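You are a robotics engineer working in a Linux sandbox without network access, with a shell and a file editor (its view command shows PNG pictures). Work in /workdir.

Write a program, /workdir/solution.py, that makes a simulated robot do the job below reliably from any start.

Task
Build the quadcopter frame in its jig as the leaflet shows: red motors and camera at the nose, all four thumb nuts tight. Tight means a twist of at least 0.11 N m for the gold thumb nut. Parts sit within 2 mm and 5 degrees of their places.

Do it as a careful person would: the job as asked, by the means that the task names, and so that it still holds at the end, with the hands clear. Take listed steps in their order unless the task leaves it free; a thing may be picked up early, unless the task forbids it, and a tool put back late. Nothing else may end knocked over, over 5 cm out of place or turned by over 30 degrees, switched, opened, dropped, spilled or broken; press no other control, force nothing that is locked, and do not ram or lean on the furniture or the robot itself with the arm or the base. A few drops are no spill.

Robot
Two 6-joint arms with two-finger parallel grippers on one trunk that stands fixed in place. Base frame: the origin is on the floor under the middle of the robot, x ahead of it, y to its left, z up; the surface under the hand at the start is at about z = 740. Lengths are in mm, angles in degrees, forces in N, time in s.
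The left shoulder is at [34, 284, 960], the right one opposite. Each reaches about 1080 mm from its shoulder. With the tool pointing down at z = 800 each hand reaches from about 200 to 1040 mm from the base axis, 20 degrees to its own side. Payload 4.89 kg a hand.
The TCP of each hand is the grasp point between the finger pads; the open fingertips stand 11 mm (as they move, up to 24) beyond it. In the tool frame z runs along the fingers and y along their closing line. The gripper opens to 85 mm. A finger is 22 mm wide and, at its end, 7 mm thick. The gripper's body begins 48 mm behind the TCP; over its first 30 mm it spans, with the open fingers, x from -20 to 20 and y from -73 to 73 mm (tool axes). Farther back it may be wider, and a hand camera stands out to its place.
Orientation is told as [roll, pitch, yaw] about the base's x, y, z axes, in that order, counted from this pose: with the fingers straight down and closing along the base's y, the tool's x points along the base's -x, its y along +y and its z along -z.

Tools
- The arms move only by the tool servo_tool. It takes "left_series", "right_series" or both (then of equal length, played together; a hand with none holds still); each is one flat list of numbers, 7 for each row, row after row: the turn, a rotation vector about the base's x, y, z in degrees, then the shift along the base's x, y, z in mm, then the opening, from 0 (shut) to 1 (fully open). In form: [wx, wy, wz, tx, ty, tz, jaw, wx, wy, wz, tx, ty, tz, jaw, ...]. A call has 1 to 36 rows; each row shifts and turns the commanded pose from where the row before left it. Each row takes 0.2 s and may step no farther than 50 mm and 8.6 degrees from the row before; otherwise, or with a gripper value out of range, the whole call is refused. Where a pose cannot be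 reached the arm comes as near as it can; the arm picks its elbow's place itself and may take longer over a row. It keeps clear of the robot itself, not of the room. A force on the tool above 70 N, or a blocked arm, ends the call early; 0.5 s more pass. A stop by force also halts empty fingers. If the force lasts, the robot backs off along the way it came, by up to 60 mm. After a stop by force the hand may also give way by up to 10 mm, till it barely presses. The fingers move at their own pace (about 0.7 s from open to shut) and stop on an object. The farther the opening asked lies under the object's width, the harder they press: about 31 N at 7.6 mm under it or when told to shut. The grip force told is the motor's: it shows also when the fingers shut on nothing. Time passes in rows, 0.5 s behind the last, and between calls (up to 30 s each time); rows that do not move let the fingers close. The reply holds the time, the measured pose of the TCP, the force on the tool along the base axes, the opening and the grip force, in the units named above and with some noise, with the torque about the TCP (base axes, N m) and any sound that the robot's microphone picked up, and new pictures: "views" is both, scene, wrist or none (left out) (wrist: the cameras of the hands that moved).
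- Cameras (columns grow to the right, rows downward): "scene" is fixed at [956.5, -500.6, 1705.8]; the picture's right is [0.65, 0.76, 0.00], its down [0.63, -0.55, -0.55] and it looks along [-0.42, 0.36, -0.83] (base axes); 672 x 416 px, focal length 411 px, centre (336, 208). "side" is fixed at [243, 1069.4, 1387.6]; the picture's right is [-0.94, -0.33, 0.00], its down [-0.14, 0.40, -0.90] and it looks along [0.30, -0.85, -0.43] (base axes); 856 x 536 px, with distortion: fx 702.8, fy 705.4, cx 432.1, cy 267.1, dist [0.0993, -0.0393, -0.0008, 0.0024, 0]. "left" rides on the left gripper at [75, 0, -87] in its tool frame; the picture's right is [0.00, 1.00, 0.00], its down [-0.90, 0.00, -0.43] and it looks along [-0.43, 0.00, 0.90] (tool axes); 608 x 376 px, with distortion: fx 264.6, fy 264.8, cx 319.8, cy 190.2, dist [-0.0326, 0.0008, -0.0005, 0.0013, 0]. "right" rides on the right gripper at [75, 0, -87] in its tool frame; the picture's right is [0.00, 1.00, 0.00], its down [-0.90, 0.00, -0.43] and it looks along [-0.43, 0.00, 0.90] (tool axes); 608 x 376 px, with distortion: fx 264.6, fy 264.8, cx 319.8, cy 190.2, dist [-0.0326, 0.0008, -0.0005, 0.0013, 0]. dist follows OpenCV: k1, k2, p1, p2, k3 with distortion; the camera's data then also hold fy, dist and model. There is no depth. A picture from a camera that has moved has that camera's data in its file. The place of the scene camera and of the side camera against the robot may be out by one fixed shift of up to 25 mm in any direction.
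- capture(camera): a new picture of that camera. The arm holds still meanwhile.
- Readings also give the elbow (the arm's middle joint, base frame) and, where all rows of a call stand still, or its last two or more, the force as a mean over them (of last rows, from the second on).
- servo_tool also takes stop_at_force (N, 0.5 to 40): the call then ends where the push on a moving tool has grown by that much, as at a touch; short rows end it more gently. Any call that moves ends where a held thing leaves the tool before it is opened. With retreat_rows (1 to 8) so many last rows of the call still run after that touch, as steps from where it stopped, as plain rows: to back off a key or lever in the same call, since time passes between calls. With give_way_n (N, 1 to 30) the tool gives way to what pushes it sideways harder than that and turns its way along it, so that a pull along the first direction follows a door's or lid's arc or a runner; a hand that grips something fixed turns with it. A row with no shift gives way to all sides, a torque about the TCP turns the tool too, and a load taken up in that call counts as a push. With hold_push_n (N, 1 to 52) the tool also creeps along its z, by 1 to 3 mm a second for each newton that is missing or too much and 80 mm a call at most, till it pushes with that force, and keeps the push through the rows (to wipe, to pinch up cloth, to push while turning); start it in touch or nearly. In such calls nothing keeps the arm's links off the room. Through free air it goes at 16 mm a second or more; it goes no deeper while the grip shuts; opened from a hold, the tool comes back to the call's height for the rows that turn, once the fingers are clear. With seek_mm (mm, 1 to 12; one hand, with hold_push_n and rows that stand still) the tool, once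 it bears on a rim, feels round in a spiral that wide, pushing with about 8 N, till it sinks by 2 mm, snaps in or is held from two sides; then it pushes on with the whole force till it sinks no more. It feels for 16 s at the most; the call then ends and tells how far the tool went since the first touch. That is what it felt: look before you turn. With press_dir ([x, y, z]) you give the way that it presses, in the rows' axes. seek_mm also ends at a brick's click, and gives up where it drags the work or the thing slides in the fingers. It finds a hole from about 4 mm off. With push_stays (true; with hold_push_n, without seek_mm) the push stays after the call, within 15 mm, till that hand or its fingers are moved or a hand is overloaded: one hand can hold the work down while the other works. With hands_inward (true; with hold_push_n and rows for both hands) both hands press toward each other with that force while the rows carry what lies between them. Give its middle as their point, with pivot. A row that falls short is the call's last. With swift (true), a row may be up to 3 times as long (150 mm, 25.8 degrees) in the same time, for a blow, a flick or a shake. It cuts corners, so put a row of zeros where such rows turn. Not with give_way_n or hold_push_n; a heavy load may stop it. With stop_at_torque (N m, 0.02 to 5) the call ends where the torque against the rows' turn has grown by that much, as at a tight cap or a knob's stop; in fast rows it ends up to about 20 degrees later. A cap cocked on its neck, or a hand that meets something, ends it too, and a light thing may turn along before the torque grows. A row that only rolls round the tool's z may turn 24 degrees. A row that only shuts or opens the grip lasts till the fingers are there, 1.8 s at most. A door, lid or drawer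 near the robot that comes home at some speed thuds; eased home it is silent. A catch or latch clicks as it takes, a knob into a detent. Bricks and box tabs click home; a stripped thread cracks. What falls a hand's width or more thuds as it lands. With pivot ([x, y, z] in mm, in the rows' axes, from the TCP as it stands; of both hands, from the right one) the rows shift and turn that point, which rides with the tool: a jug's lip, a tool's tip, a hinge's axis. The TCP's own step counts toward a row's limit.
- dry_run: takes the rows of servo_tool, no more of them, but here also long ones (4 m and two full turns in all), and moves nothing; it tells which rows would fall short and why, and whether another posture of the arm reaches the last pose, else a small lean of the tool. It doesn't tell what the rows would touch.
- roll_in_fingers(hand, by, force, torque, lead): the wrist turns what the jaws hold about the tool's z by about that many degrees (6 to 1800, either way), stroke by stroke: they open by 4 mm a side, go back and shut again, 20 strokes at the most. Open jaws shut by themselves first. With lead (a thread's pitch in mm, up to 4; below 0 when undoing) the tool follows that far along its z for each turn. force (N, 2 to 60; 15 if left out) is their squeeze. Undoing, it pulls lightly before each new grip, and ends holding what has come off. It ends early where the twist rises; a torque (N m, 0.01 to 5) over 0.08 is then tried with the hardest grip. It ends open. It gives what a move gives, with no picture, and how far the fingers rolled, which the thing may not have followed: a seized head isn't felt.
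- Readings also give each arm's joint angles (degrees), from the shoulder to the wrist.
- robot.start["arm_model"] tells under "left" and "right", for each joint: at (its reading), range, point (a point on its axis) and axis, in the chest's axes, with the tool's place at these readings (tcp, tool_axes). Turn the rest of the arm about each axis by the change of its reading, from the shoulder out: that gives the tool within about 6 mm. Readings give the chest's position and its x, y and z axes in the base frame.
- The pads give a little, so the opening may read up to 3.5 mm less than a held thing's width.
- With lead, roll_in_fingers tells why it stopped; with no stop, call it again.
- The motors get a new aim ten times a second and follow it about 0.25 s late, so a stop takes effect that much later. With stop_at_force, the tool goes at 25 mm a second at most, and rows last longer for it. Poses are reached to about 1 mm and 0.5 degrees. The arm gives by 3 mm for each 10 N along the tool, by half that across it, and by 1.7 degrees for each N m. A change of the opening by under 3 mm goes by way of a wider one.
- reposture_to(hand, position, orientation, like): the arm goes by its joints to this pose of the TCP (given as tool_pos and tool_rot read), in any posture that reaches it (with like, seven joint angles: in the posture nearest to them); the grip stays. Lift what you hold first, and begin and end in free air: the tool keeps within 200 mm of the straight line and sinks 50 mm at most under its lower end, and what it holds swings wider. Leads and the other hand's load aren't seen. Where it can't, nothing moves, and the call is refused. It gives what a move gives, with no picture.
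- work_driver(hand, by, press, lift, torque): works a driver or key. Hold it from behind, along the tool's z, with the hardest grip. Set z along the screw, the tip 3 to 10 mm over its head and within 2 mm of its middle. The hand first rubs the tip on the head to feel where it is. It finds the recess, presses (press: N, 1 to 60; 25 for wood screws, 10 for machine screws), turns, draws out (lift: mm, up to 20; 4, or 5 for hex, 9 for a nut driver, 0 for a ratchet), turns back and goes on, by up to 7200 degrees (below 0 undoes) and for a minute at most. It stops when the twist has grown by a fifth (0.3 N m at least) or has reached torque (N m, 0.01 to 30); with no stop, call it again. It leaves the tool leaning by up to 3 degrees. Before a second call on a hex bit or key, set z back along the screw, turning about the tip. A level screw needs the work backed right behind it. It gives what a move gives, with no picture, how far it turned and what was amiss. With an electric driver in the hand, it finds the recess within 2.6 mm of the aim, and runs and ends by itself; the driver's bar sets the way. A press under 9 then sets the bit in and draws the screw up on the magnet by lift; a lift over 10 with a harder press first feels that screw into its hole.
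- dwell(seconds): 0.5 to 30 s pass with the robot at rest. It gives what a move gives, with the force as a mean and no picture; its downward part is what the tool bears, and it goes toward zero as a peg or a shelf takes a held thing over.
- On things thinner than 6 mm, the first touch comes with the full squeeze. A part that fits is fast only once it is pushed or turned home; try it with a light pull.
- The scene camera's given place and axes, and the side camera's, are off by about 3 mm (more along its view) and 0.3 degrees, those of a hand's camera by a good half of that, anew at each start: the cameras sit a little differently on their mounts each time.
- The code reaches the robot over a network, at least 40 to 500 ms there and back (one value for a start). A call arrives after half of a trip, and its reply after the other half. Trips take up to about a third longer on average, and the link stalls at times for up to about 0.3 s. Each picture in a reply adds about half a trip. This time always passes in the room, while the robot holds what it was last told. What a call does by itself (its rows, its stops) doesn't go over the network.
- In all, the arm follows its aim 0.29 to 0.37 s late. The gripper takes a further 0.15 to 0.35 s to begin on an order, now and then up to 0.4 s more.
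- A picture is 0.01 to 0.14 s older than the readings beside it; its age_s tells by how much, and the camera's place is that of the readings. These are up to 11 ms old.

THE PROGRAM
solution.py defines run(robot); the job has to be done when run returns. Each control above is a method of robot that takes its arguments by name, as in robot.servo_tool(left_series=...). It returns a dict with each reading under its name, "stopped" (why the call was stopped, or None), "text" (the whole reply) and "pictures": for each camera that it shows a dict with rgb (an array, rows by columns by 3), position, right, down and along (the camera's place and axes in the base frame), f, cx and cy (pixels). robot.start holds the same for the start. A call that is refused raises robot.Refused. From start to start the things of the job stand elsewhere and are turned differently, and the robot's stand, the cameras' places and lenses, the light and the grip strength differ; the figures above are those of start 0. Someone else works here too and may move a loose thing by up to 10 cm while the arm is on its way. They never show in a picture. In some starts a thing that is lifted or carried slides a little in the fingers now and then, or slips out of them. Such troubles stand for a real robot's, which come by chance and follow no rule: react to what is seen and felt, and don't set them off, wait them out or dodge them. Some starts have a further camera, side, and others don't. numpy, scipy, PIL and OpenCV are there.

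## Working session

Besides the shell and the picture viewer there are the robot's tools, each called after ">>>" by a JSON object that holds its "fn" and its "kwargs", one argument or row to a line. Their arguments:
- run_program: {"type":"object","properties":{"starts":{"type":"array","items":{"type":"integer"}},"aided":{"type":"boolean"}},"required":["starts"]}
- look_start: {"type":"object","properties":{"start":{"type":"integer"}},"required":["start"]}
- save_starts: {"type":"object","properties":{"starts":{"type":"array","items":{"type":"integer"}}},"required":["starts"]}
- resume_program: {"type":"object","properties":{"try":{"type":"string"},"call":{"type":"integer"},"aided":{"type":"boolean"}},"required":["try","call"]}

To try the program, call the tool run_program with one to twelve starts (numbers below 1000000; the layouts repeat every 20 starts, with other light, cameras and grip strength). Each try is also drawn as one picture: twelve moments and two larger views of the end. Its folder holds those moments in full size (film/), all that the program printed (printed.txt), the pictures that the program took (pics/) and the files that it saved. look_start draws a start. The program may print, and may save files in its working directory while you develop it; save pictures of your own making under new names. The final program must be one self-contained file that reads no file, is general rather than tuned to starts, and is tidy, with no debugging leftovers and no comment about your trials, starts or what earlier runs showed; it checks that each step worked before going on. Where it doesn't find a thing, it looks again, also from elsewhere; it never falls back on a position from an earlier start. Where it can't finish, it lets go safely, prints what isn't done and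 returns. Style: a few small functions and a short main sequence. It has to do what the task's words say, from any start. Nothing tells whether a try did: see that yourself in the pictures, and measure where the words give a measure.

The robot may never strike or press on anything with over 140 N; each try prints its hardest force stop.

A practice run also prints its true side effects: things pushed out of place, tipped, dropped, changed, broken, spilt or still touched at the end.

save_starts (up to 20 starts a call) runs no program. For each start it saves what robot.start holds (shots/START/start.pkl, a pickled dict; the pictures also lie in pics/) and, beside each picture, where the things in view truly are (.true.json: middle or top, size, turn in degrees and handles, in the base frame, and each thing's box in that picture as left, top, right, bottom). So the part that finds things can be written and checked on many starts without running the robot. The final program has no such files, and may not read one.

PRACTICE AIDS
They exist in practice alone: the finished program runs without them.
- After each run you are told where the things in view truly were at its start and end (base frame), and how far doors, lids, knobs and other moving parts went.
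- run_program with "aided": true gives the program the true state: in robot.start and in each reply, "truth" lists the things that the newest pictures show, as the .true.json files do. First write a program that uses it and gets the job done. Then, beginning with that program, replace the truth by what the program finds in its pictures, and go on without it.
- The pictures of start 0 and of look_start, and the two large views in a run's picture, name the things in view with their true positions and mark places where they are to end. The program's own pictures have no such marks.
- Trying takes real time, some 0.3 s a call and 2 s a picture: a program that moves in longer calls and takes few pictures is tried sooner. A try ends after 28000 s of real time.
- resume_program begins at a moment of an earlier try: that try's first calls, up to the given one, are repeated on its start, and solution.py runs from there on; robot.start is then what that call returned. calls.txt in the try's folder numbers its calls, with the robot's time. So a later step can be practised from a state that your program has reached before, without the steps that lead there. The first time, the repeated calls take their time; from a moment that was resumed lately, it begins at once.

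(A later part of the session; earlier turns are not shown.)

>>> {"fn": "run_program", "kwargs": {
  "starts": [76,77,78,79,80,81,82,83,85,89,90,93]
}}

```text
start 76: the program ran to its end; ended at 2235 s after 719 calls; force stops 0; side effects: none; picture: runs/033_start76/film.png
truly, at the start (base frame, mm): red motor arm middle [540.0, 173.0, 760.0], turned 26.0 degrees; red motor arm middle [670.0, -445.0, 760.0], turned 3.0 degrees; blue motor arm middle [635.0, -245.0, 760.0], turned 31.0 degrees; blue motor arm middle [675.0, 447.0, 760.0], turned -179.0 degrees; flight stack plate middle [533.0, 322.0, 751.0], turned 65.0 degrees; green camera mount middle [829.0, 385.0, 753.0], turned -99.0 degrees; orange tail mount middle [760.0, -244.0, 753.0], turned -165.0 degrees; top deck middle [591.0, -347.0, 756.0], turned -87.0 degrees; gold thumb nut middle [727.0, 269.0, 746.0], turned 45.0 degrees; gold thumb nut middle [776.0, 168.0, 746.0], turned -165.0 degrees; gold thumb nut middle [883.0, -345.0, 746.0], turned 106.0 degrees; gold thumb nut middle [776.0, -333.0, 746.0], turned 32.0 degrees; bottom plate middle [628.0, -10.0, 783.0], turned -90.0 degrees; plate rest middle [591.0, -347.0, 747.0], turned -87.0 degrees; leaflet middle [924.0, -85.0, 873.0], turned -89.0 degrees
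truly, at the end (base frame, mm): red motor arm middle [550.0, 57.0, 783.0], turned 130.0 degrees; red motor arm middle [550.0, -78.0, 783.0], turned -130.0 degrees; blue motor arm middle [706.0, -78.0, 783.0], turned -50.0 degrees; blue motor arm middle [706.0, 57.0, 783.0], turned 50.0 degrees; flight stack plate middle [628.0, -11.0, 780.0], turned 90.0 degrees; green camera mount middle [580.0, -10.0, 784.0], turned -90.0 degrees; orange tail mount middle [678.0, -10.0, 784.0], turned -90.0 degrees; top deck middle [628.0, -10.0, 799.0], turned -90.0 degrees; gold thumb nut middle [666.0, 9.0, 806.0], turned -5.0 degrees; gold thumb nut middle [590.0, 10.0, 806.0], turned 93.0 degrees; gold thumb nut middle [590.0, -30.0, 806.0], turned -32.0 degrees; gold thumb nut middle [666.0, -31.0, 806.0], turned 34.0 degrees; plate rest middle [591.0, -347.0, 747.0], turned -87.0 degrees
The frame is built and its four thumb nuts are tight.

start 77: the program ran to its end; ended at 2165 s after 617 calls; force stops 0; side effects: none; picture: runs/033_start77/film.png
truly, at the start (base frame, mm): red motor arm middle [758.0, 186.0, 760.0], turned 8.0 degrees; red motor arm middle [587.0, -408.0, 760.0], turned 62.0 degrees; blue motor arm middle [625.0, -266.0, 760.0], turned 26.0 degrees; blue motor arm middle [604.0, 233.0, 760.0], turned -53.0 degrees; flight stack plate middle [887.0, 377.0, 751.0], turned -10.0 degrees; green camera mount middle [623.0, 366.0, 753.0], turned 38.0 degrees; orange tail mount middle [849.0, -386.0, 753.0], turned 106.0 degrees; top deck middle [698.0, -422.0, 756.0], turned -90.0 degrees; gold thumb nut middle [694.0, 383.0, 746.0], turned 24.0 degrees; gold thumb nut middle [891.0, 235.0, 746.0], turned 149.0 degrees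; gold thumb nut middle [768.0, -275.0, 746.0], turned 156.0 degrees; gold thumb nut middle [849.0, -309.0, 746.0], turned 36.0 degrees; bottom plate middle [728.0, -60.0, 783.0], turned -90.0 degrees; plate rest middle [698.0, -422.0, 747.0], turned -90.0 degrees
truly, at the end (base frame, mm): red motor arm middle [651.0, 7.0, 783.0], turned 130.0 degrees; red motor arm middle [650.0, -128.0, 783.0], turned -130.0 degrees; blue motor arm middle [806.0, -128.0, 783.0], turned -50.0 degrees; blue motor arm middle [806.0, 6.0, 783.0], turned 50.0 degrees; flight stack plate middle [728.0, -60.0, 780.0], turned -90.0 degrees; green camera mount middle [679.0, -60.0, 784.0], turned -90.0 degrees; orange tail mount middle [778.0, -60.0, 784.0], turned -90.0 degrees; top deck middle [728.0, -60.0, 799.0], turned -90.0 degrees; gold thumb nut middle [690.0, -40.0, 806.0], turned -45.0 degrees; gold thumb nut middle [766.0, -41.0, 806.0], turned 103.0 degrees; gold thumb nut middle [766.0, -81.0, 806.0], turned 160.0 degrees; gold thumb nut middle [690.0, -80.0, 806.0], turned 27.0 degrees; plate rest middle [698.0, -422.0, 747.0], turned -90.0 degrees
Trying again: the flight stack is not where it was seen.
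The frame is built and its four thumb nuts are tight.

start 78: the program ran to its end; ended at 2378 s after 928 calls; force stops 0; side effects: none; picture: runs/033_start78/film.png
truly, at the start (base frame, mm): red motor arm middle [507.0, 194.0, 760.0], turned 1.0 degrees; red motor arm middle [545.0, -335.0, 760.0], turned -3.0 degrees; blue motor arm middle [495.0, -246.0, 760.0], turned -29.0 degrees; blue motor arm middle [630.0, 292.0, 760.0], turned 10.0 degrees; flight stack plate middle [462.0, 329.0, 751.0], turned -68.0 degrees; green camera mount middle [640.0, 160.0, 753.0], turned 57.0 degrees; orange tail mount middle [800.0, -462.0, 753.0], turned -107.0 degrees; top deck middle [584.0, -462.0, 756.0], turned -111.0 degrees; gold thumb nut middle [871.0, 271.0, 746.0], turned 153.0 degrees; gold thumb nut middle [833.0, 235.0, 746.0], turned -74.0 degrees; gold thumb nut middle [891.0, -307.0, 746.0], turned 138.0 degrees; gold thumb nut middle [644.0, -294.0, 746.0], turned -46.0 degrees; bottom plate middle [578.0, -60.0, 783.0], turned -90.0 degrees; leaflet middle [926.0, -49.0, 873.0], turned -101.0 degrees; plate rest middle [584.0, -462.0, 747.0], turned -111.0 degrees
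truly, at the end (base frame, mm): red motor arm middle [500.0, 7.0, 783.0], turned 130.0 degrees; red motor arm middle [501.0, -128.0, 783.0], turned -130.0 degrees; blue motor arm middle [655.0, -128.0, 783.0], turned -51.0 degrees; blue motor arm middle [656.0, 7.0, 783.0], turned 50.0 degrees; flight stack plate middle [578.0, -60.0, 780.0], turned -90.0 degrees; green camera mount middle [529.0, -60.0, 784.0], turned -90.0 degrees; orange tail mount middle [628.0, -60.0, 784.0], turned -90.0 degrees; top deck middle [578.0, -61.0, 799.0], turned -90.0 degrees; gold thumb nut middle [540.0, -41.0, 806.0], turned 102.0 degrees; gold thumb nut middle [616.0, -40.0, 806.0], turned -146.0 degrees; gold thumb nut middle [540.0, -81.0, 806.0], turned 1.0 degrees; gold thumb nut middle [616.0, -80.0, 806.0], turned -45.0 degrees; plate rest middle [584.0, -462.0, 747.0], turned -111.0 degrees
The frame is built and its four thumb nuts are tight.

start 79: the program ran to its end; ended at 3363 s after 1260 calls; force stops 0; side effects: none; picture: runs/033_start79/film.png
truly, at the start (base frame, mm): red motor arm middle [608.0, 189.0, 760.0], turned -166.0 degrees; red motor arm middle [621.0, -291.0, 760.0], turned -6.0 degrees; blue motor arm middle [622.0, -212.0, 760.0], turned 1.0 degrees; blue motor arm middle [653.0, 265.0, 760.0], turned 0.0 degrees; flight stack plate middle [578.0, 352.0, 751.0], turned 166.0 degrees; green camera mount middle [863.0, 372.0, 753.0], turned 2.0 degrees; orange tail mount middle [778.0, -465.0, 753.0], turned -129.0 degrees; top deck middle [574.0, -386.0, 756.0], turned -109.0 degrees; gold thumb nut middle [969.0, 205.0, 746.0], turned -112.0 degrees; gold thumb nut middle [840.0, 305.0, 746.0], turned -58.0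 degrees; gold thumb nut middle [752.0, -229.0, 746.0], turned -2.0 degrees; gold thumb nut middle [704.0, -434.0, 746.0], turned 93.0 degrees; bottom plate middle [678.0, -10.0, 783.0], turned -90.0 degrees; plate rest middle [574.0, -386.0, 747.0], turned -109.0 degrees
truly, at the end (base frame, mm): red motor arm middle [600.0, 57.0, 783.0], turned 130.0 degrees; red motor arm middle [600.0, -78.0, 783.0], turned -130.0 degrees; blue motor arm middle [757.0, -78.0, 783.0], turned -49.0 degrees; blue motor arm middle [755.0, 58.0, 783.0], turned 51.0 degrees; flight stack plate middle [678.0, -10.0, 780.0], turned 90.0 degrees; green camera mount middle [630.0, -10.0, 784.0], turned -90.0 degrees; orange tail mount middle [728.0, -11.0, 784.0], turned -90.0 degrees; top deck middle [678.0, -11.0, 799.0], turned -90.0 degrees; gold thumb nut middle [716.0, 9.0, 806.0], turned 77.0 degrees; gold thumb nut middle [640.0, 10.0, 806.0], turned -176.0 degrees; gold thumb nut middle [640.0, -30.0, 806.0], turned -28.0 degrees; gold thumb nut middle [716.0, -31.0, 806.0], turned 103.0 degrees; plate rest middle [574.0, -386.0, 747.0], turned -109.0 degrees
Trying again: the blue motor arm is not where it was seen.
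Not done: square_up the frame at (0, 0)

start 80: the program ran to its end; ended at 2189 s after 706 calls; force stops 0; side effects: none; picture: runs/033_start80/film.png
truly, at the start (base frame, mm): red motor arm middle [569.0, 144.0, 760.0], turned -2.0 degrees; red motor arm middle [532.0, -301.0, 760.0], turned 0.0 degrees; blue motor arm middle [613.0, -240.0, 760.0], turned 6.0 degrees; blue motor arm middle [507.0, 217.0, 760.0], turned -3.0 degrees; flight stack plate middle [612.0, 338.0, 751.0], turned 62.0 degrees; green camera mount middle [800.0, 232.0, 753.0], turned -68.0 degrees; orange tail mount middle [589.0, -558.0, 753.0], turned -50.0 degrees; top deck middle [489.0, -404.0, 756.0], turned -128.0 degrees; gold thumb nut middle [833.0, 315.0, 746.0], turned -117.0 degrees; gold thumb nut middle [652.0, 217.0, 746.0], turned -56.0 degrees; gold thumb nut middle [666.0, -454.0, 746.0], turned 130.0 degrees; gold thumb nut middle [657.0, -547.0, 746.0], turned 166.0 degrees; bottom plate middle [578.0, -60.0, 783.0], turned -90.0 degrees; plate rest middle [489.0, -404.0, 747.0], turned -128.0 degrees; leaflet middle [918.0, -128.0, 873.0], turned -102.0 degrees
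truly, at the end (base frame, mm): red motor arm middle [500.0, 7.0, 783.0], turned 130.0 degrees; red motor arm middle [500.0, -127.0, 783.0], turned -130.0 degrees; blue motor arm middle [656.0, -128.0, 783.0], turned -50.0 degrees; blue motor arm middle [656.0, 7.0, 783.0], turned 51.0 degrees; flight stack plate middle [578.0, -60.0, 780.0], turned 90.0 degrees; green camera mount middle [530.0, -60.0, 784.0], turned -90.0 degrees; orange tail mount middle [628.0, -61.0, 784.0], turned -90.0 degrees; top deck middle [578.0, -60.0, 799.0], turned -90.0 degrees; gold thumb nut middle [540.0, -40.0, 806.0], turned -175.0 degrees; gold thumb nut middle [616.0, -40.0, 806.0], turned -107.0 degrees; gold thumb nut middle [616.0, -80.0, 806.0], turned 140.0 degrees; gold thumb nut middle [540.0, -80.0, 806.0], turned 172.0 degrees; plate rest middle [489.0, -404.0, 747.0], turned -128.0 degrees
The frame is built and its four thumb nuts are tight.

start 81: the program ran to its end; ended at 2894 s after 970 calls; force stops 0; side effects: none; picture: runs/033_start81/film.png
truly, at the start (base frame, mm): red motor arm middle [676.0, 121.0, 760.0], turned -8.0 degrees; red motor arm middle [743.0, -360.0, 760.0], turned -2.0 degrees; blue motor arm middle [698.0, -259.0, 760.0], turned -7.0 degrees; blue motor arm middle [582.0, 306.0, 760.0], turned -79.0 degrees; flight stack plate middle [695.0, 406.0, 751.0], turned -96.0 degrees; green camera mount middle [665.0, 191.0, 753.0], turned -166.0 degrees; orange tail mount middle [547.0, -513.0, 753.0], turned -65.0 degrees; top deck middle [711.0, -433.0, 756.0], turned -92.0 degrees; gold thumb nut middle [834.0, 342.0, 746.0], turned 114.0 degrees; gold thumb nut middle [733.0, 256.0, 746.0], turned -127.0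 degrees; gold thumb nut middle [906.0, -218.0, 746.0], turned 126.0 degrees; gold thumb nut middle [854.0, -327.0, 746.0], turned 134.0 degrees; bottom plate middle [678.0, -60.0, 783.0], turned -90.0 degrees; plate rest middle [711.0, -433.0, 747.0], turned -92.0 degrees
truly, at the end (base frame, mm): red motor arm middle [600.0, 8.0, 783.0], turned 130.0 degrees; red motor arm middle [600.0, -128.0, 783.0], turned -130.0 degrees; blue motor arm middle [756.0, -128.0, 783.0], turned -50.0 degrees; blue motor arm middle [756.0, 7.0, 783.0], turned 50.0 degrees; flight stack plate middle [678.0, -60.0, 780.0], turned -90.0 degrees; green camera mount middle [629.0, -60.0, 784.0], turned -90.0 degrees; orange tail mount middle [728.0, -60.0, 784.0], turned -90.0 degrees; top deck middle [678.0, -60.0, 799.0], turned -90.0 degrees; gold thumb nut middle [640.0, -40.0, 806.0], turned 59.0 degrees; gold thumb nut middle [716.0, -40.0, 806.0], turned 172.0 degrees; gold thumb nut middle [640.0, -80.0, 806.0], turned 113.0 degrees; gold thumb nut middle [716.0, -80.0, 806.0], turned 137.0 degrees; plate rest middle [712.0, -433.0, 747.0], turned -92.0 degrees
Trying again: the red motor arm did not slide down to its seat.
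Trying again: the blue motor arm did not slide down to its seat.
Trying again: the top deck did not slide down to its seat.
Trying again: the right hand was stopped: it fell short.
A part fell: the right hand was stopped: stopped in row 6 (right hand): the held thing left the tool; the commanded pose is now the measured one.
Trying again: the top deck did not slide down to its seat.
The frame is built and its four thumb nuts are tight.

start 82: the program ran to its end; ended at 2338 s after 759 calls; force stops 0; side effects: none; picture: runs/033_start82/film.png
truly, at the start (base frame, mm): red motor arm middle [500.0, 466.0, 760.0], turned 117.0 degrees; red motor arm middle [551.0, -215.0, 760.0], turned 172.0 degrees; blue motor arm middle [540.0, -137.0, 760.0], turned 176.0 degrees; blue motor arm middle [554.0, 306.0, 760.0], turned 93.0 degrees; flight stack plate middle [797.0, 474.0, 751.0], turned 176.0 degrees; green camera mount middle [817.0, 311.0, 753.0], turned -62.0 degrees; orange tail mount middle [716.0, -170.0, 753.0], turned 58.0 degrees; top deck middle [592.0, -298.0, 756.0], turned -105.0 degrees; gold thumb nut middle [618.0, 363.0, 746.0], turned 157.0 degrees; gold thumb nut middle [701.0, 387.0, 746.0], turned 140.0 degrees; gold thumb nut middle [740.0, -247.0, 746.0], turned 174.0 degrees; gold thumb nut middle [622.0, -400.0, 746.0], turned 125.0 degrees; bottom plate middle [628.0, 40.0, 783.0], turned -90.0 degrees; plate rest middle [592.0, -298.0, 747.0], turned -105.0 degrees; leaflet middle [916.0, 0.0, 873.0], turned -97.0 degrees
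truly, at the end (base frame, mm): red motor arm middle [550.0, 107.0, 783.0], turned 131.0 degrees; red motor arm middle [550.0, -27.0, 783.0], turned -130.0 degrees; blue motor arm middle [706.0, -28.0, 783.0], turned -50.0 degrees; blue motor arm middle [706.0, 107.0, 783.0], turned 51.0 degrees; flight stack plate middle [628.0, 40.0, 780.0], turned 90.0 degrees; green camera mount middle [580.0, 40.0, 784.0], turned -90.0 degrees; orange tail mount middle [678.0, 40.0, 784.0], turned -90.0 degrees; top deck middle [628.0, 40.0, 799.0], turned -90.0 degrees; gold thumb nut middle [666.0, 60.0, 806.0], turned 49.0 degrees; gold thumb nut middle [590.0, 60.0, 806.0], turned 41.0 degrees; gold thumb nut middle [666.0, 20.0, 806.0], turned 165.0 degrees; gold thumb nut middle [590.0, 20.0, 806.0], turned 61.0 degrees; plate rest middle [592.0, -298.0, 747.0], turned -105.0 degrees
The frame is built and its four thumb nuts are tight.

start 83: the program ran to its end; ended at 2369 s after 721 calls; force stops 0; side effects: none; picture: runs/033_start83/film.png
truly, at the start (base frame, mm): red motor arm middle [684.0, 237.0, 760.0], turned -22.0 degrees; red motor arm middle [920.0, -120.0, 760.0], turned -89.0 degrees; blue motor arm middle [773.0, -209.0, 760.0], turned 160.0 degrees; blue motor arm middle [964.0, 403.0, 760.0], turned 107.0 degrees; flight stack plate middle [691.0, 437.0, 751.0], turned -79.0 degrees; green camera mount middle [971.0, 231.0, 753.0], turned 152.0 degrees; orange tail mount middle [717.0, -342.0, 753.0], turned 128.0 degrees; top deck middle [627.0, -243.0, 756.0], turned -118.0 degrees; gold thumb nut middle [814.0, 209.0, 746.0], turned 51.0 degrees; gold thumb nut middle [912.0, 212.0, 746.0], turned -10.0 degrees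; gold thumb nut middle [842.0, -420.0, 746.0], turned -13.0 degrees; gold thumb nut middle [909.0, -280.0, 746.0], turned 135.0 degrees; plate rest middle [627.0, -243.0, 747.0], turned -118.0 degrees; bottom plate middle [728.0, -10.0, 783.0], turned -90.0 degrees
truly, at the end (base frame, mm): red motor arm middle [651.0, 57.0, 783.0], turned 130.0 degrees; red motor arm middle [650.0, -78.0, 783.0], turned -130.0 degrees; blue motor arm middle [806.0, -78.0, 783.0], turned -50.0 degrees; blue motor arm middle [806.0, 57.0, 783.0], turned 51.0 degrees; flight stack plate middle [728.0, -10.0, 780.0], turned -90.0 degrees; green camera mount middle [679.0, -10.0, 784.0], turned -90.0 degrees; orange tail mount middle [778.0, -10.0, 784.0], turned -90.0 degrees; top deck middle [728.0, -11.0, 799.0], turned -91.0 degrees; gold thumb nut middle [690.0, 10.0, 806.0], turned -44.0 degrees; gold thumb nut middle [766.0, 9.0, 806.0], turned -62.0 degrees; gold thumb nut middle [766.0, -31.0, 806.0], turned 8.0 degrees; gold thumb nut middle [690.0, -30.0, 806.0], turned 74.0 degrees
The frame is built and its four thumb nuts are tight.

start 85: the program ran to its end; ended at 2457 s after 895 calls; force stops 0; side effects: none; picture: runs/033_start85/film.png
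truly, at the start (base frame, mm): red motor arm middle [587.0, 230.0, 760.0], turned 8.0 degrees; red motor arm middle [787.0, -245.0, 760.0], turned -89.0 degrees; blue motor arm middle [613.0, -251.0, 760.0], turned 35.0 degrees; blue motor arm middle [804.0, 212.0, 760.0], turned 34.0 degrees; flight stack plate middle [630.0, 348.0, 751.0], turned 117.0 degrees; green camera mount middle [956.0, 278.0, 753.0], turned 100.0 degrees; orange tail mount middle [732.0, -378.0, 753.0], turned -79.0 degrees; top deck middle [579.0, -402.0, 756.0], turned -87.0 degrees; gold thumb nut middle [783.0, 456.0, 746.0], turned -166.0 degrees; gold thumb nut middle [884.0, 318.0, 746.0], turned -106.0 degrees; gold thumb nut middle [845.0, -426.0, 746.0], turned -169.0 degrees; gold thumb nut middle [868.0, -361.0, 746.0], turned 125.0 degrees; bottom plate middle [678.0, -10.0, 783.0], turned -90.0 degrees; plate rest middle [579.0, -402.0, 747.0], turned -87.0 degrees
truly, at the end (base frame, mm): red motor arm middle [600.0, 57.0, 783.0], turned 131.0 degrees; red motor arm middle [600.0, -77.0, 783.0], turned -130.0 degrees; blue motor arm middle [756.0, -78.0, 783.0], turned -50.0 degrees; blue motor arm middle [756.0, 57.0, 783.0], turned 50.0 degrees; flight stack plate middle [678.0, -10.0, 780.0], turned 90.0 degrees; green camera mount middle [630.0, -10.0, 784.0], turned -90.0 degrees; orange tail mount middle [728.0, -10.0, 784.0], turned -90.0 degrees; top deck middle [678.0, -10.0, 799.0], turned -90.0 degrees; gold thumb nut middle [716.0, 10.0, 806.0], turned 81.0 degrees; gold thumb nut middle [640.0, 10.0, 806.0], turned 176.0 degrees; gold thumb nut middle [716.0, -30.0, 806.0], turned -152.0 degrees; gold thumb nut middle [640.0, -30.0, 806.0], turned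 73.0 degrees; plate rest middle [579.0, -402.0, 747.0], turned -87.0 degrees
The frame is built and its four thumb nuts are tight.

start 89: the program ran to its end; ended at 2349 s after 824 calls; force stops 0; side effects: none; picture: runs/033_start89/film.png
truly, at the start (base frame, mm): red motor arm middle [660.0, 40.0, 760.0], turned -12.0 degrees; red motor arm middle [736.0, -437.0, 760.0], turned 2.0 degrees; blue motor arm middle [751.0, -361.0, 760.0], turned 12.0 degrees; blue motor arm middle [780.0, 111.0, 760.0], turned 99.0 degrees; flight stack plate middle [839.0, 288.0, 751.0], turned -24.0 degrees; green camera mount middle [707.0, 272.0, 753.0], turned -52.0 degrees; orange tail mount middle [967.0, -546.0, 753.0], turned -36.0 degrees; top deck middle [715.0, -527.0, 756.0], turned -58.0 degrees; gold thumb nut middle [838.0, 198.0, 746.0], turned -12.0 degrees; gold thumb nut middle [857.0, 111.0, 746.0], turned -162.0 degrees; gold thumb nut middle [944.0, -357.0, 746.0], turned 118.0 degrees; gold thumb nut middle [864.0, -528.0, 746.0], turned -74.0 degrees; bottom plate middle [728.0, -160.0, 783.0], turned -90.0 degrees
truly, at the end (base frame, mm): red motor arm middle [650.0, -93.0, 783.0], turned 130.0 degrees; red motor arm middle [650.0, -228.0, 783.0], turned -130.0 degrees; blue motor arm middle [806.0, -228.0, 783.0], turned -50.0 degrees; blue motor arm middle [805.0, -92.0, 783.0], turned 50.0 degrees; flight stack plate middle [727.0, -160.0, 780.0], turned -90.0 degrees; green camera mount middle [679.0, -160.0, 784.0], turned -90.0 degrees; orange tail mount middle [777.0, -160.0, 784.0], turned -90.0 degrees; top deck middle [727.0, -160.0, 799.0], turned -90.0 degrees; gold thumb nut middle [766.0, -140.0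, 806.0], turned -65.0 degrees; gold thumb nut middle [690.0, -140.0, 806.0], turned 160.0 degrees; gold thumb nut middle [766.0, -180.0, 806.0], turned -170.0 degrees; gold thumb nut middle [690.0, -180.0, 806.0], turned -102.0 degrees; plate rest middle [715.0, -527.0, 747.0], turned -58.0 degrees
The frame is built and its four thumb nuts are tight.

start 90: the program ran to its end; ended at 2282 s after 832 calls; force stops 0; side effects: none; picture: runs/033_start90/film.png
truly, at the start (base frame, mm): red motor arm middle [425.0, 68.0, 760.0], turned -1.0 degrees; red motor arm middle [703.0, -271.0, 760.0], turned -82.0 degrees; blue motor arm middle [533.0, -374.0, 760.0], turned -14.0 degrees; blue motor arm middle [428.0, 201.0, 760.0], turned 94.0 degrees; flight stack plate middle [645.0, 210.0, 751.0], turned 7.0 degrees; green camera mount middle [565.0, 26.0, 753.0], turned 114.0 degrees; orange tail mount middle [739.0, -411.0, 753.0], turned -46.0 degrees; top deck middle [555.0, -470.0, 756.0], turned -119.0 degrees; gold thumb nut middle [496.0, 266.0, 746.0], turned 141.0 degrees; gold thumb nut middle [725.0, 147.0, 746.0], turned -15.0 degrees; gold thumb nut middle [604.0, -569.0, 746.0], turned 68.0 degrees; gold thumb nut middle [672.0, -591.0, 746.0], turned 111.0 degrees; bottom plate middle [528.0, -160.0, 783.0], turned -90.0 degrees; plate rest middle [555.0, -470.0, 747.0], turned -119.0 degrees; leaflet middle [880.0, -137.0, 873.0], turned -101.0 degrees
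truly, at the end (base frame, mm): red motor arm middle [450.0, -93.0, 783.0], turned 130.0 degrees; red motor arm middle [450.0, -227.0, 783.0], turned -130.0 degrees; blue motor arm middle [606.0, -228.0, 783.0], turned -50.0 degrees; blue motor arm middle [606.0, -93.0, 783.0], turned 50.0 degrees; flight stack plate middle [528.0, -160.0, 780.0], turned 90.0 degrees; green camera mount middle [479.0, -160.0, 784.0], turned -90.0 degrees; orange tail mount middle [578.0, -160.0, 784.0], turned -90.0 degrees; top deck middle [528.0, -160.0, 799.0], turned -90.0 degrees; gold thumb nut middle [490.0, -140.0, 806.0], turned 78.0 degrees; gold thumb nut middle [566.0, -140.0, 806.0], turned -63.0 degrees; gold thumb nut middle [566.0, -180.0, 806.0], turned 107.0 degrees; gold thumb nut middle [490.0, -180.0, 806.0], turned 121.0 degrees; plate rest middle [555.0, -470.0, 747.0], turned -119.0 degrees; bottom plate middle [528.0, -160.0, 783.0], turned -90.0 degrees
Trying again: the thumb nut is not where it was seen.
The frame is built and its four thumb nuts are tight.

start 93: the program ran to its end; ended at 2264 s after 747 calls; force stops 0; side effects: none; picture: runs/033_start93/film.png
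truly, at the start (base frame, mm): red motor arm middle [838.0, 356.0, 760.0], turned -14.0 degrees; red motor arm middle [880.0, -77.0, 760.0], turned -100.0 degrees; blue motor arm middle [573.0, -330.0, 760.0], turned -94.0 degrees; blue motor arm middle [648.0, 325.0, 760.0], turned 169.0 degrees; flight stack plate middle [984.0, 363.0, 751.0], turned -120.0 degrees; green camera mount middle [654.0, 510.0, 753.0], turned -124.0 degrees; orange tail mount middle [805.0, -356.0, 753.0], turned 150.0 degrees; top deck middle [744.0, -255.0, 756.0], turned -86.0 degrees; gold thumb nut middle [690.0, 420.0, 746.0], turned -104.0 degrees; gold thumb nut middle [760.0, 249.0, 746.0], turned 136.0 degrees; gold thumb nut middle [896.0, -248.0, 746.0], turned 30.0 degrees; gold thumb nut middle [932.0, -261.0, 746.0], turned 126.0 degrees; plate rest middle [744.0, -255.0, 747.0], turned -86.0 degrees; bottom plate middle [728.0, 40.0, 783.0], turned -90.0 degrees
truly, at the end (base frame, mm): red motor arm middle [650.0, 107.0, 783.0], turned 130.0 degrees; red motor arm middle [650.0, -28.0, 783.0], turned -130.0 degrees; blue motor arm middle [805.0, -28.0, 783.0], turned -50.0 degrees; blue motor arm middle [805.0, 107.0, 783.0], turned 50.0 degrees; flight stack plate middle [727.0, 40.0, 780.0], turned -90.0 degrees; green camera mount middle [679.0, 40.0, 784.0], turned -90.0 degrees; orange tail mount middle [777.0, 39.0, 784.0], turned -90.0 degrees; top deck middle [727.0, 39.0, 799.0], turned -90.0 degrees; gold thumb nut middle [690.0, 60.0, 806.0], turned 49.0 degrees; gold thumb nut middle [766.0, 59.0, 806.0], turned 98.0 degrees; gold thumb nut middle [766.0, 19.0, 806.0], turned 39.0 degrees; gold thumb nut middle [690.0, 20.0, 806.0], turned 130.0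 degrees
The frame is built and its four thumb nuts are tight.
```

```bash
cd /workdir && for d in runs/033_*; do echo == $d; cut -c1-220 $d/printed.txt; done
```

```text
== runs/033_start76
The frame is built and its four thumb nuts are tight.
== runs/033_start77
Trying again: the flight stack is not where it was seen.
The frame is built and its four thumb nuts are tight.
== runs/033_start78
The frame is built and its four thumb nuts are tight.
== runs/033_start79
Trying again: the blue motor arm is not where it was seen.
Not done: square_up the frame at (0, 0)
== runs/033_start80
The frame is built and its four thumb nuts are tight.
== runs/033_start81
Trying again: the red motor arm did not slide down to its seat.
Trying again: the blue motor arm did not slide down to its seat.
Trying again: the top deck did not slide down to its seat.
Trying again: the right hand was stopped: it fell short.
A part fell: the right hand was stopped: stopped in row 6 (right hand): the held thing left the tool; the commanded pose is now the measured one.
Trying again: the top deck did not slide down to its seat.
The frame is built and its four thumb nuts are tight.
== runs/033_start82
The frame is built and its four thumb nuts are tight.
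== runs/033_start83
The frame is built and its four thumb nuts are tight.
== runs/033_start85
The frame is built and its four thumb nuts are tight.
== runs/033_start89
The frame is built and its four thumb nuts are tight.
== runs/033_start90
Trying again: the thumb nut is not where it was seen.
The frame is built and its four thumb nuts are tight.
== runs/033_start93
The frame is built and its four thumb nuts are tight.
```

View /workdir/runs/033_start79/film.png

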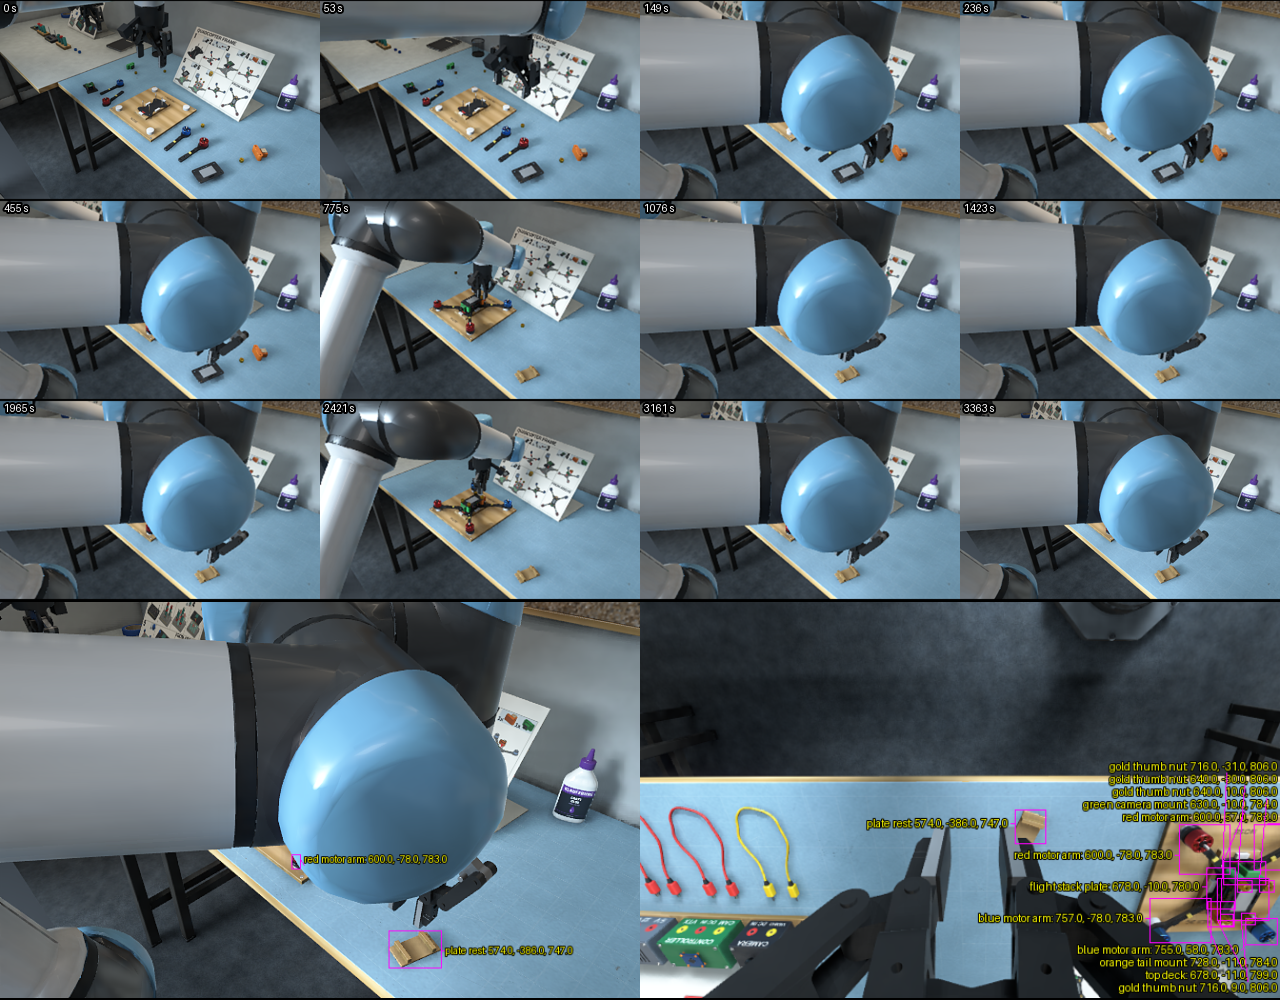

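```bash
cd /workdir && cat sheet.py; python sheet.py 033_start81 | awk '{printf "%s | ", $0} END{print ""}' | cut -c1-7000
```

```text
import sys,glob,json,cv2,numpy as np,os
run=sys.argv[1]; 
files=sorted(glob.glob(f'runs/{run}/pics/*.png'),key=lambda f:int(os.path.basename(f).split('_')[0]))
files=[f for f in files if not os.path.basename(f).startswith('000')]
caps=[l.split() for l in open(f'runs/{run}/calls.txt') if 'capture' in l]
if len(sys.argv)==2:
    print(len(files),len(caps))
    print('; '.join(f"{i}#{caps[i][0]} {f.split('_')[-1][0]} {[round(x) for x in json.load(open(f[:-3]+'json'))['position']]}".replace(', ',',') for i,f in enumerate(files) if i>=int(os.environ.get('FROM',0)) and i<int(os.environ.get('TO',999))))
else:
    idx=eval(sys.argv[2]); ims=[]
    x0,x1,y0,y1,sc,cols=eval(sys.argv[3]) if len(sys.argv)>3 else (160,480,40,300,1,4)
    for i in idx:
        im=cv2.imread(files[i])[y0:y1,x0:x1]; im=cv2.resize(im,None,fx=sc,fy=sc,interpolation=cv2.INTER_CUBIC); cv2.putText(im,f'{i} #{caps[i][0]}',(4,16),0,0.5,(0,255,255),1); ims.append(im)
    while len(ims)%cols: ims.append(ims[0]*0)
    cv2.imwrite('my/sheet.png',np.vstack([np.hstack(ims[k:k+cols]) for k in range(0,len(ims),cols)]))
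187 187 | 0#4 r [447,1,1149]; 1#6 r [583,-59,1150]; 2#8 r [639,-59,1118]; 3#13 r [651,22,936]; 4#15 r [585,21,906]; 5#17 r [664,26,936]; 6#19 r [665,-143,936]; 7#21 r [587,-139,907]; 8#23 r [650,-141,937]; 9#26 r [473,-360,1147]; 10#28 r [613,-400,1147]; 11#30 r [742,-360,1147]; 12#34 l [650,21,936]; 13#36 l [584,19,906]; 14#38 l [662,24,936]; 15#40 l [661,-145,936]; 16#42 l [584,-141,905]; 17#44 l [649,-143,935]; 18#47 l [474,240,1146]; 19#49 l [613,280,1145]; 20#51 l [744,239,1145]; 21#53 l [598,131,906]; 22#59 l [599,132,857]; 23#63 l [598,132,868]; 24#65 l [650,-52,948]; 25#114 l [684,276,1146]; 26#116 l [880,228,934]; 27#118 l [740,249,935]; 28#120 l [719,108,934]; 29#122 l [859,86,935]; 30#124 l [800,296,906]; 31#130 l [799,295,858]; 32#134 l [798,296,867]; 33#137 l [650,-52,950]; 34#148 l [650,-49,935]; 35#150 l [567,384,909]; 36#156 l [568,383,858]; 37#160 l [568,383,868]; 38#162 l [706,-52,948]; 39#213 l [462,237,1147]; 40#215 l [717,392,934]; 41#217 l [576,384,934]; 42#219 l [585,243,935]; 43#221 l [725,250,935]; 44#223 l [564,227,908]; 45#230 l [565,226,857]; 46#234 l [564,226,867]; 47#236 l [704,-53,947]; 48#247 l [704,-54,932]; 49#250 r [663,-356,906]; 50#257 r [665,-355,858]; 51#261 r [665,-356,869]; 52#263 r [652,-66,951]; 53#274 r [651,-66,934]; 54#276 r [620,-250,907]; 55#283 r [620,-249,857]; 56#287 r [620,-249,868]; 57#289 r [706,-67,950]; 58#301 r [704,-67,932]; 59#304 l [619,414,907]; 60#311 l [620,414,860]; 61#315 l [619,414,870]; 62#317 l [602,-58,950]; 63#328 l [604,-60,938]; 64#330 l [649,255,912]; 65#336 l [647,255,862]; 66#340 l [648,254,873]; 67#342 l [564,-61,955]; 68#353 l [565,-60,943]; 69#356 r [468,-550,913]; 70#362 r [470,-549,864]; 71#366 r [470,-548,874]; 72#368 r [641,-61,955]; 73#382 r [644,-60,944]; 74#384 r [638,-429,910]; 75#390 r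 [637,-429,860]; 76#394 r [637,-429,869]; 77#396 r [602,-60,936]; 78#445 r [506,-276,1146]; 79#447 r [696,-209,935]; 80#449 r [556,-209,936]; 81#451 r [557,-352,935]; 82#453 r [699,-351,935]; 83#455 r [543,-277,902]; 84#461 r [545,-278,854]; 85#465 r [544,-279,863]; 86#467 r [603,-60,945]; 87#482 r [560,-57,1146]; 88#484 r [758,36,934]; 89#486 r [624,-11,935]; 90#488 r [671,-144,934]; 91#490 r [803,-97,935]; 92#495 l [603,-63,953]; 93#503 l [603,-59,903]; 94#507 l [604,-59,914]; 95#509 l [602,-60,937]; 96#559 l [504,161,1146]; 97#561 l [704,215,935]; 98#563 l [565,246,934]; 99#565 l [535,108,935]; 100#567 l [673,78,934]; 101#569 l [543,161,902]; 102#575 l [543,161,852]; 103#579 l [544,161,863]; 104#581 l [605,-59,946]; 105#594 l [605,-62,960]; 106#597 r [782,-326,911]; 107#603 r [780,-326,860]; 108#607 r [779,-326,870]; 109#609 r [641,-100,933]; 110#624 r [833,-217,910]; 111#630 r [833,-217,861]; 112#634 r [832,-219,870]; 113#636 r [567,-100,933]; 114#650 l [657,258,911]; 115#656 l [657,256,860]; 116#660 l [657,257,870]; 117#662 l [651,-2,933]; 118#675 l [760,340,910]; 119#681 l [759,342,859]; 120#685 l [759,342,869]; 121#687 l [574,-2,932]; 122#701 r [604,-62,953]; 123#708 r [605,-59,899]; 124#710 r [605,-59,899]; 125#712 r [605,-59,899]; 126#714 r [606,-58,899]; 127#716 r [606,-58,899]; 128#721 r [706,-67,930]; 129#727 r [706,-67,875]; 130#732 r [651,-66,931]; 131#738 r [652,-67,874]; 132#740 r [652,-67,874]; 133#742 r [652,-67,874]; 134#748 l [705,-53,930]; 135#750 l [648,-52,931]; 136#753 r [604,-60,952]; 137#755 r [707,-67,930]; 138#757 r [652,-67,930]; 139#760 l [703,-53,930]; 140#762 l [648,-52,931]; 141#765 r [668,-111,970]; 142#771 r [669,-109,920]; 143#782 r [604,-60,955]; 144#788 r [605,-58,899]; 145#790 r [605,-58,899]; 146#792 r [605,-59,899]; 147#797 r [707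,-66,930]; 148#799 r [652,-66,930]; 149#805 r [652,-66,877]; 150#807 r [652,-66,877]; 151#809 r [652,-66,877]; 152#815 l [702,-52,932]; 153#821 l [705,-54,873]; 154#826 l [651,-53,929]; 155#829 r [603,-59,954]; 156#831 r [705,-67,932]; 157#833 r [650,-66,932]; 158#836 l [702,-51,929]; 159#838 l [648,-52,930]; 160#841 r [736,-154,971]; 161#847 r [740,-152,920]; 162#858 r [665,-150,971]; 163#866 r [666,-150,920]; 164#877 r [743,-111,971]; 165#886 r [743,-111,920]; 166#897 r [604,-60,954]; 167#904 r [604,-60,899]; 168#906 r [604,-60,899]; 169#908 r [604,-61,899]; 170#910 r [604,-61,899]; 171#915 r [705,-67,931]; 172#921 r [707,-66,876]; 173#923 r [706,-66,876]; 174#925 r [707,-66,876]; 175#930 r [651,-66,931]; 176#936 r [652,-66,876]; 177#942 l [701,-51,929]; 178#948 l [704,-54,875]; 179#950 l [704,-53,875]; 180#952 l [704,-54,875]; 181#957 l [651,-54,930]; 182#960 r [603,-62,953]; 183#962 r [705,-66,932]; 184#964 r [650,-67,932]; 185#967 l [702,-51,929]; 186#969 l [649,-54,930] | 
```

```bash
cd /workdir && python sheet.py 033_start81 "[23,24,33,38,76,77,85,86,88,89,90,91,94,95,104,105]" && sed -n 466,482p runs/033_start81/calls.txt | tr '\n' ';'; FROM=95 python sheet.py 033_start79 | cut -c1-5000
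```

```text
466 1063.9 s servo_tool;467 1064.3 s capture;468 1066.5 s servo_tool;469 1068.3 s servo_tool;470 1070.1 s servo_tool;471 1071.9 s servo_tool;472 1073.7 s servo_tool;473 1075.6 s servo_tool;474 1077.2 s servo_tool;475 1079.1 s dwell;476 1083.1 s servo_tool;477 1085.5 s servo_tool;478 1087.7 s servo_tool;479 1089.5 s servo_tool;480 1091.7 s servo_tool;481 1093.5 s servo_tool;482 1093.8 s capture;310 310
95#431 r [705,-18,928]; 96#438 r [706,-16,875]; 97#440 r [705,-16,875]; 98#445 r [651,-17,930]; 99#448 l [704,-2,929]; 100#450 l [649,-3,931]; 101#456 l [651,-4,874]; 102#458 l [651,-5,875]; 103#460 l [651,-4,875]; 104#466 r [601,-9,954]; 105#468 r [704,-15,930]; 106#470 r [649,-16,929]; 107#473 l [705,-4,928]; 108#475 l [651,-4,931]; 109#482 l [650,-4,875]; 110#484 l [650,-4,875]; 111#490 r [600,-7,951]; 112#496 r [603,-10,899]; 113#498 r [603,-8,899]; 114#500 r [602,-9,899]; 115#502 r [602,-9,899]; 116#507 r [704,-16,930]; 117#514 r [704,-18,875]; 118#516 r [704,-18,875]; 119#518 r [704,-17,875]; 120#520 r [704,-18,875]; 121#522 r [704,-18,875]; 122#524 r [704,-17,875]; 123#526 r [704,-18,875]; 124#528 r [704,-17,876]; 125#533 r [649,-18,930]; 126#536 l [706,-4,929]; 127#538 l [650,-4,930]; 128#545 l [652,-3,874]; 129#551 r [604,-10,953]; 130#553 r [705,-17,930]; 131#555 r [650,-17,931]; 132#558 l [703,-4,929]; 133#560 l [650,-3,930]; 134#562 l [609,-60,969]; 135#568 l [609,-58,920]; 136#581 r [602,-9,953]; 137#587 r [601,-10,899]; 138#589 r [601,-10,899]; 139#591 r [601,-11,899]; 140#596 r [704,-16,930]; 141#604 r [704,-16,874]; 142#606 r [704,-17,874]; 143#608 r [704,-17,874]; 144#613 r [650,-18,932]; 145#620 r [652,-16,876]; 146#622 r [651,-16,876]; 147#628 l [702,-5,929]; 148#634 l [706,-1,876]; 149#636 l [706,-2,876]; 150#638 l [706,-2,876]; 151#640 l [706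,-2,876]; 152#642 l [706,-2,876]; 153#644 l [706,-3,876]; 154#646 l [706,-3,876]; 155#648 l [706,-2,876]; 156#654 l [651,-3,930]; 157#657 r [601,-8,954]; 158#659 r [704,-14,932]; 159#665 r [704,-18,877]; 160#670 r [651,-16,932]; 161#673 l [706,-3,932]; 162#679 l [705,-3,874]; 163#681 l [705,-3,874]; 164#683 l [705,-3,874]; 165#685 l [705,-3,874]; 166#687 l [705,-3,874]; 167#689 l [705,-4,874]; 168#691 l [705,-4,874]; 169#693 l [705,-4,874]; 170#699 l [650,-2,929]; 171#705 l [650,-4,873]; 172#707 l [650,-4,874]; 173#709 l [650,-4,874]; 174#711 l [650,-5,875]; 175#713 l [650,-5,875]; 176#719 r [600,-10,955]; 177#721 r [703,-16,930]; 178#729 r [702,-17,876]; 179#731 r [702,-17,876]; 180#733 r [702,-17,876]; 181#735 r [702,-17,876]; 182#740 r [650,-15,931]; 183#746 r [650,-17,876]; 184#748 r [650,-17,876]; 185#754 l [704,-4,931]; 186#760 l [704,-4,876]; 187#762 l [704,-4,876]; 188#764 l [704,-4,876]; 189#766 l [705,-4,876]; 190#768 l [704,-4,876]; 191#770 l [704,-4,876]; 192#775 l [650,-3,930]; 193#778 r [602,-9,952]; 194#780 r [706,-17,932]; 195#786 r [704,-16,876]; 196#791 r [650,-17,930]; 197#798 r [650,-16,876]; 198#800 r [650,-16,876]; 199#802 r [651,-16,876]; 200#804 r [650,-16,876]; 201#806 r [650,-16,876]; 202#808 r [650,-16,876]; 203#814 l [702,-4,929]; 204#822 l [706,-3,874]; 205#824 l [706,-3,874]; 206#826 l [706,-4,875]; 207#828 l [706,-3,875]; 208#833 l [650,-3,930]; 209#836 r [601,-8,955]; 210#838 r [704,-18,932]; 211#840 r [649,-15,929]; 212#846 r [650,-16,876]; 213#848 r [650,-16,876]; 214#854 l [704,-1,928]; 215#862 l [707,-2,875]; 216#864 l [706,-2,875]; 217#866 l [706,-2,875]; 218#868 l [706,-2,875]; 219#873 l [651,-2,930]; 220#876 r [742,-102,971]; 221#883 r [740,-100,919]; 222#895 r [669,-100,969]; 223#901 r [667,-98,920]; 224#915 l [687,-58,968]; 225#922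 l [690,-60,920]; 226#936 r [604,-10,953]; 227#942 r [602,-10,900]; 228#944 r [602,-10,900]; 229#946 r [602,-10,900]; 230#948 r [602,-11,900]; 231#953 r [704,-17,930]; 232#961 r [703,-17,874]; 233#966 r [650,-16,929]; 234#974 r [650,-18,876]; 235#980 l [703,-3,932]; 236#988 l [706,-3,875]; 237#990 l [706,-3,875]; 238#992 l [706,-4,875]; 239#994 l [706,-4,876]; 240#996 l [706,-4,876]; 241#998 l [706,-4,875]; 242#1000 l [706,-4,875]; 243#1002 l [706,-4,875]; 244#1008 l [652,-4,931]; 245#1017 l [652,-4,876]; 246#1019 l [652,-4,876]; 247#1025 r [601,-9,951]; 248#1027 r [705,-15,930]; 249#1034 r [704,-17,874]; 250#1039 r [650,-15,930]; 251#1045 r [650,-17,877]; 252#1051 l [704,-4,931]; 253#1057 l [706,-3,876]; 254#1062 l [651,-3,932]; 255#1069 l [652,-4,875]; 256#1071 l [652,-4,875]; 257#1077 r [601,-9,955]; 258#1079 r [705,-16,931]; 259#1085 r [704,-18,875]; 260#1090 r [650,-16,931]; 261#1098 r [651,-16,876]; 262#1100 r [651,-17,876]; 263#1106 l [706,-4,931]; 264#1115 l [705,-4,874]; 265#1117 l [705,-4,874]; 266#1119 l [706,-3,875]; 267#1121 l [706,-4,875]; 268#1123 l [706,-4,875]; 269#1128 l [650,-4,930]; 270#1134 l [651,-4,875]; 271#1136 l [650,-4,875]; 272#1142 r [602,-9,954]; 273#1144 r [705,-16,929]; 274#1151 r [702,-16,875]; 275#1153 r [702,-16,875]; 276#1155 r [702,-17,875]; 277#1157 r [702,-17,875]; 278#1159 r [702,-17,875]; 279#1164 r [650,-17,931]; 280#1170 r [650,-16,876]; 281#1172 r [651,-16,876]; 282#1174 r [651,-16,876]; 283#1176 r [651,-17,876]; 284#1178 r [650,-16,876]; 285#1184 l [704,-4,930]; 286#1190 l [704,-3,876]; 287#1192 l [704,-3,876]; 288#1194 l [704,-4,876]; 289#1196 l [704,-3,876]; 290#1198 l [704,-4,876]; 291#1200 l [704,-3,876]; 292#1202 l [704,-3,876]; 293#1204 l [704,-4,876]; 294#1210 l [651,-3,931]; 295#1213 r [600,-9,953]; 296#1215 r [705,-14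,931]; 297#1
```

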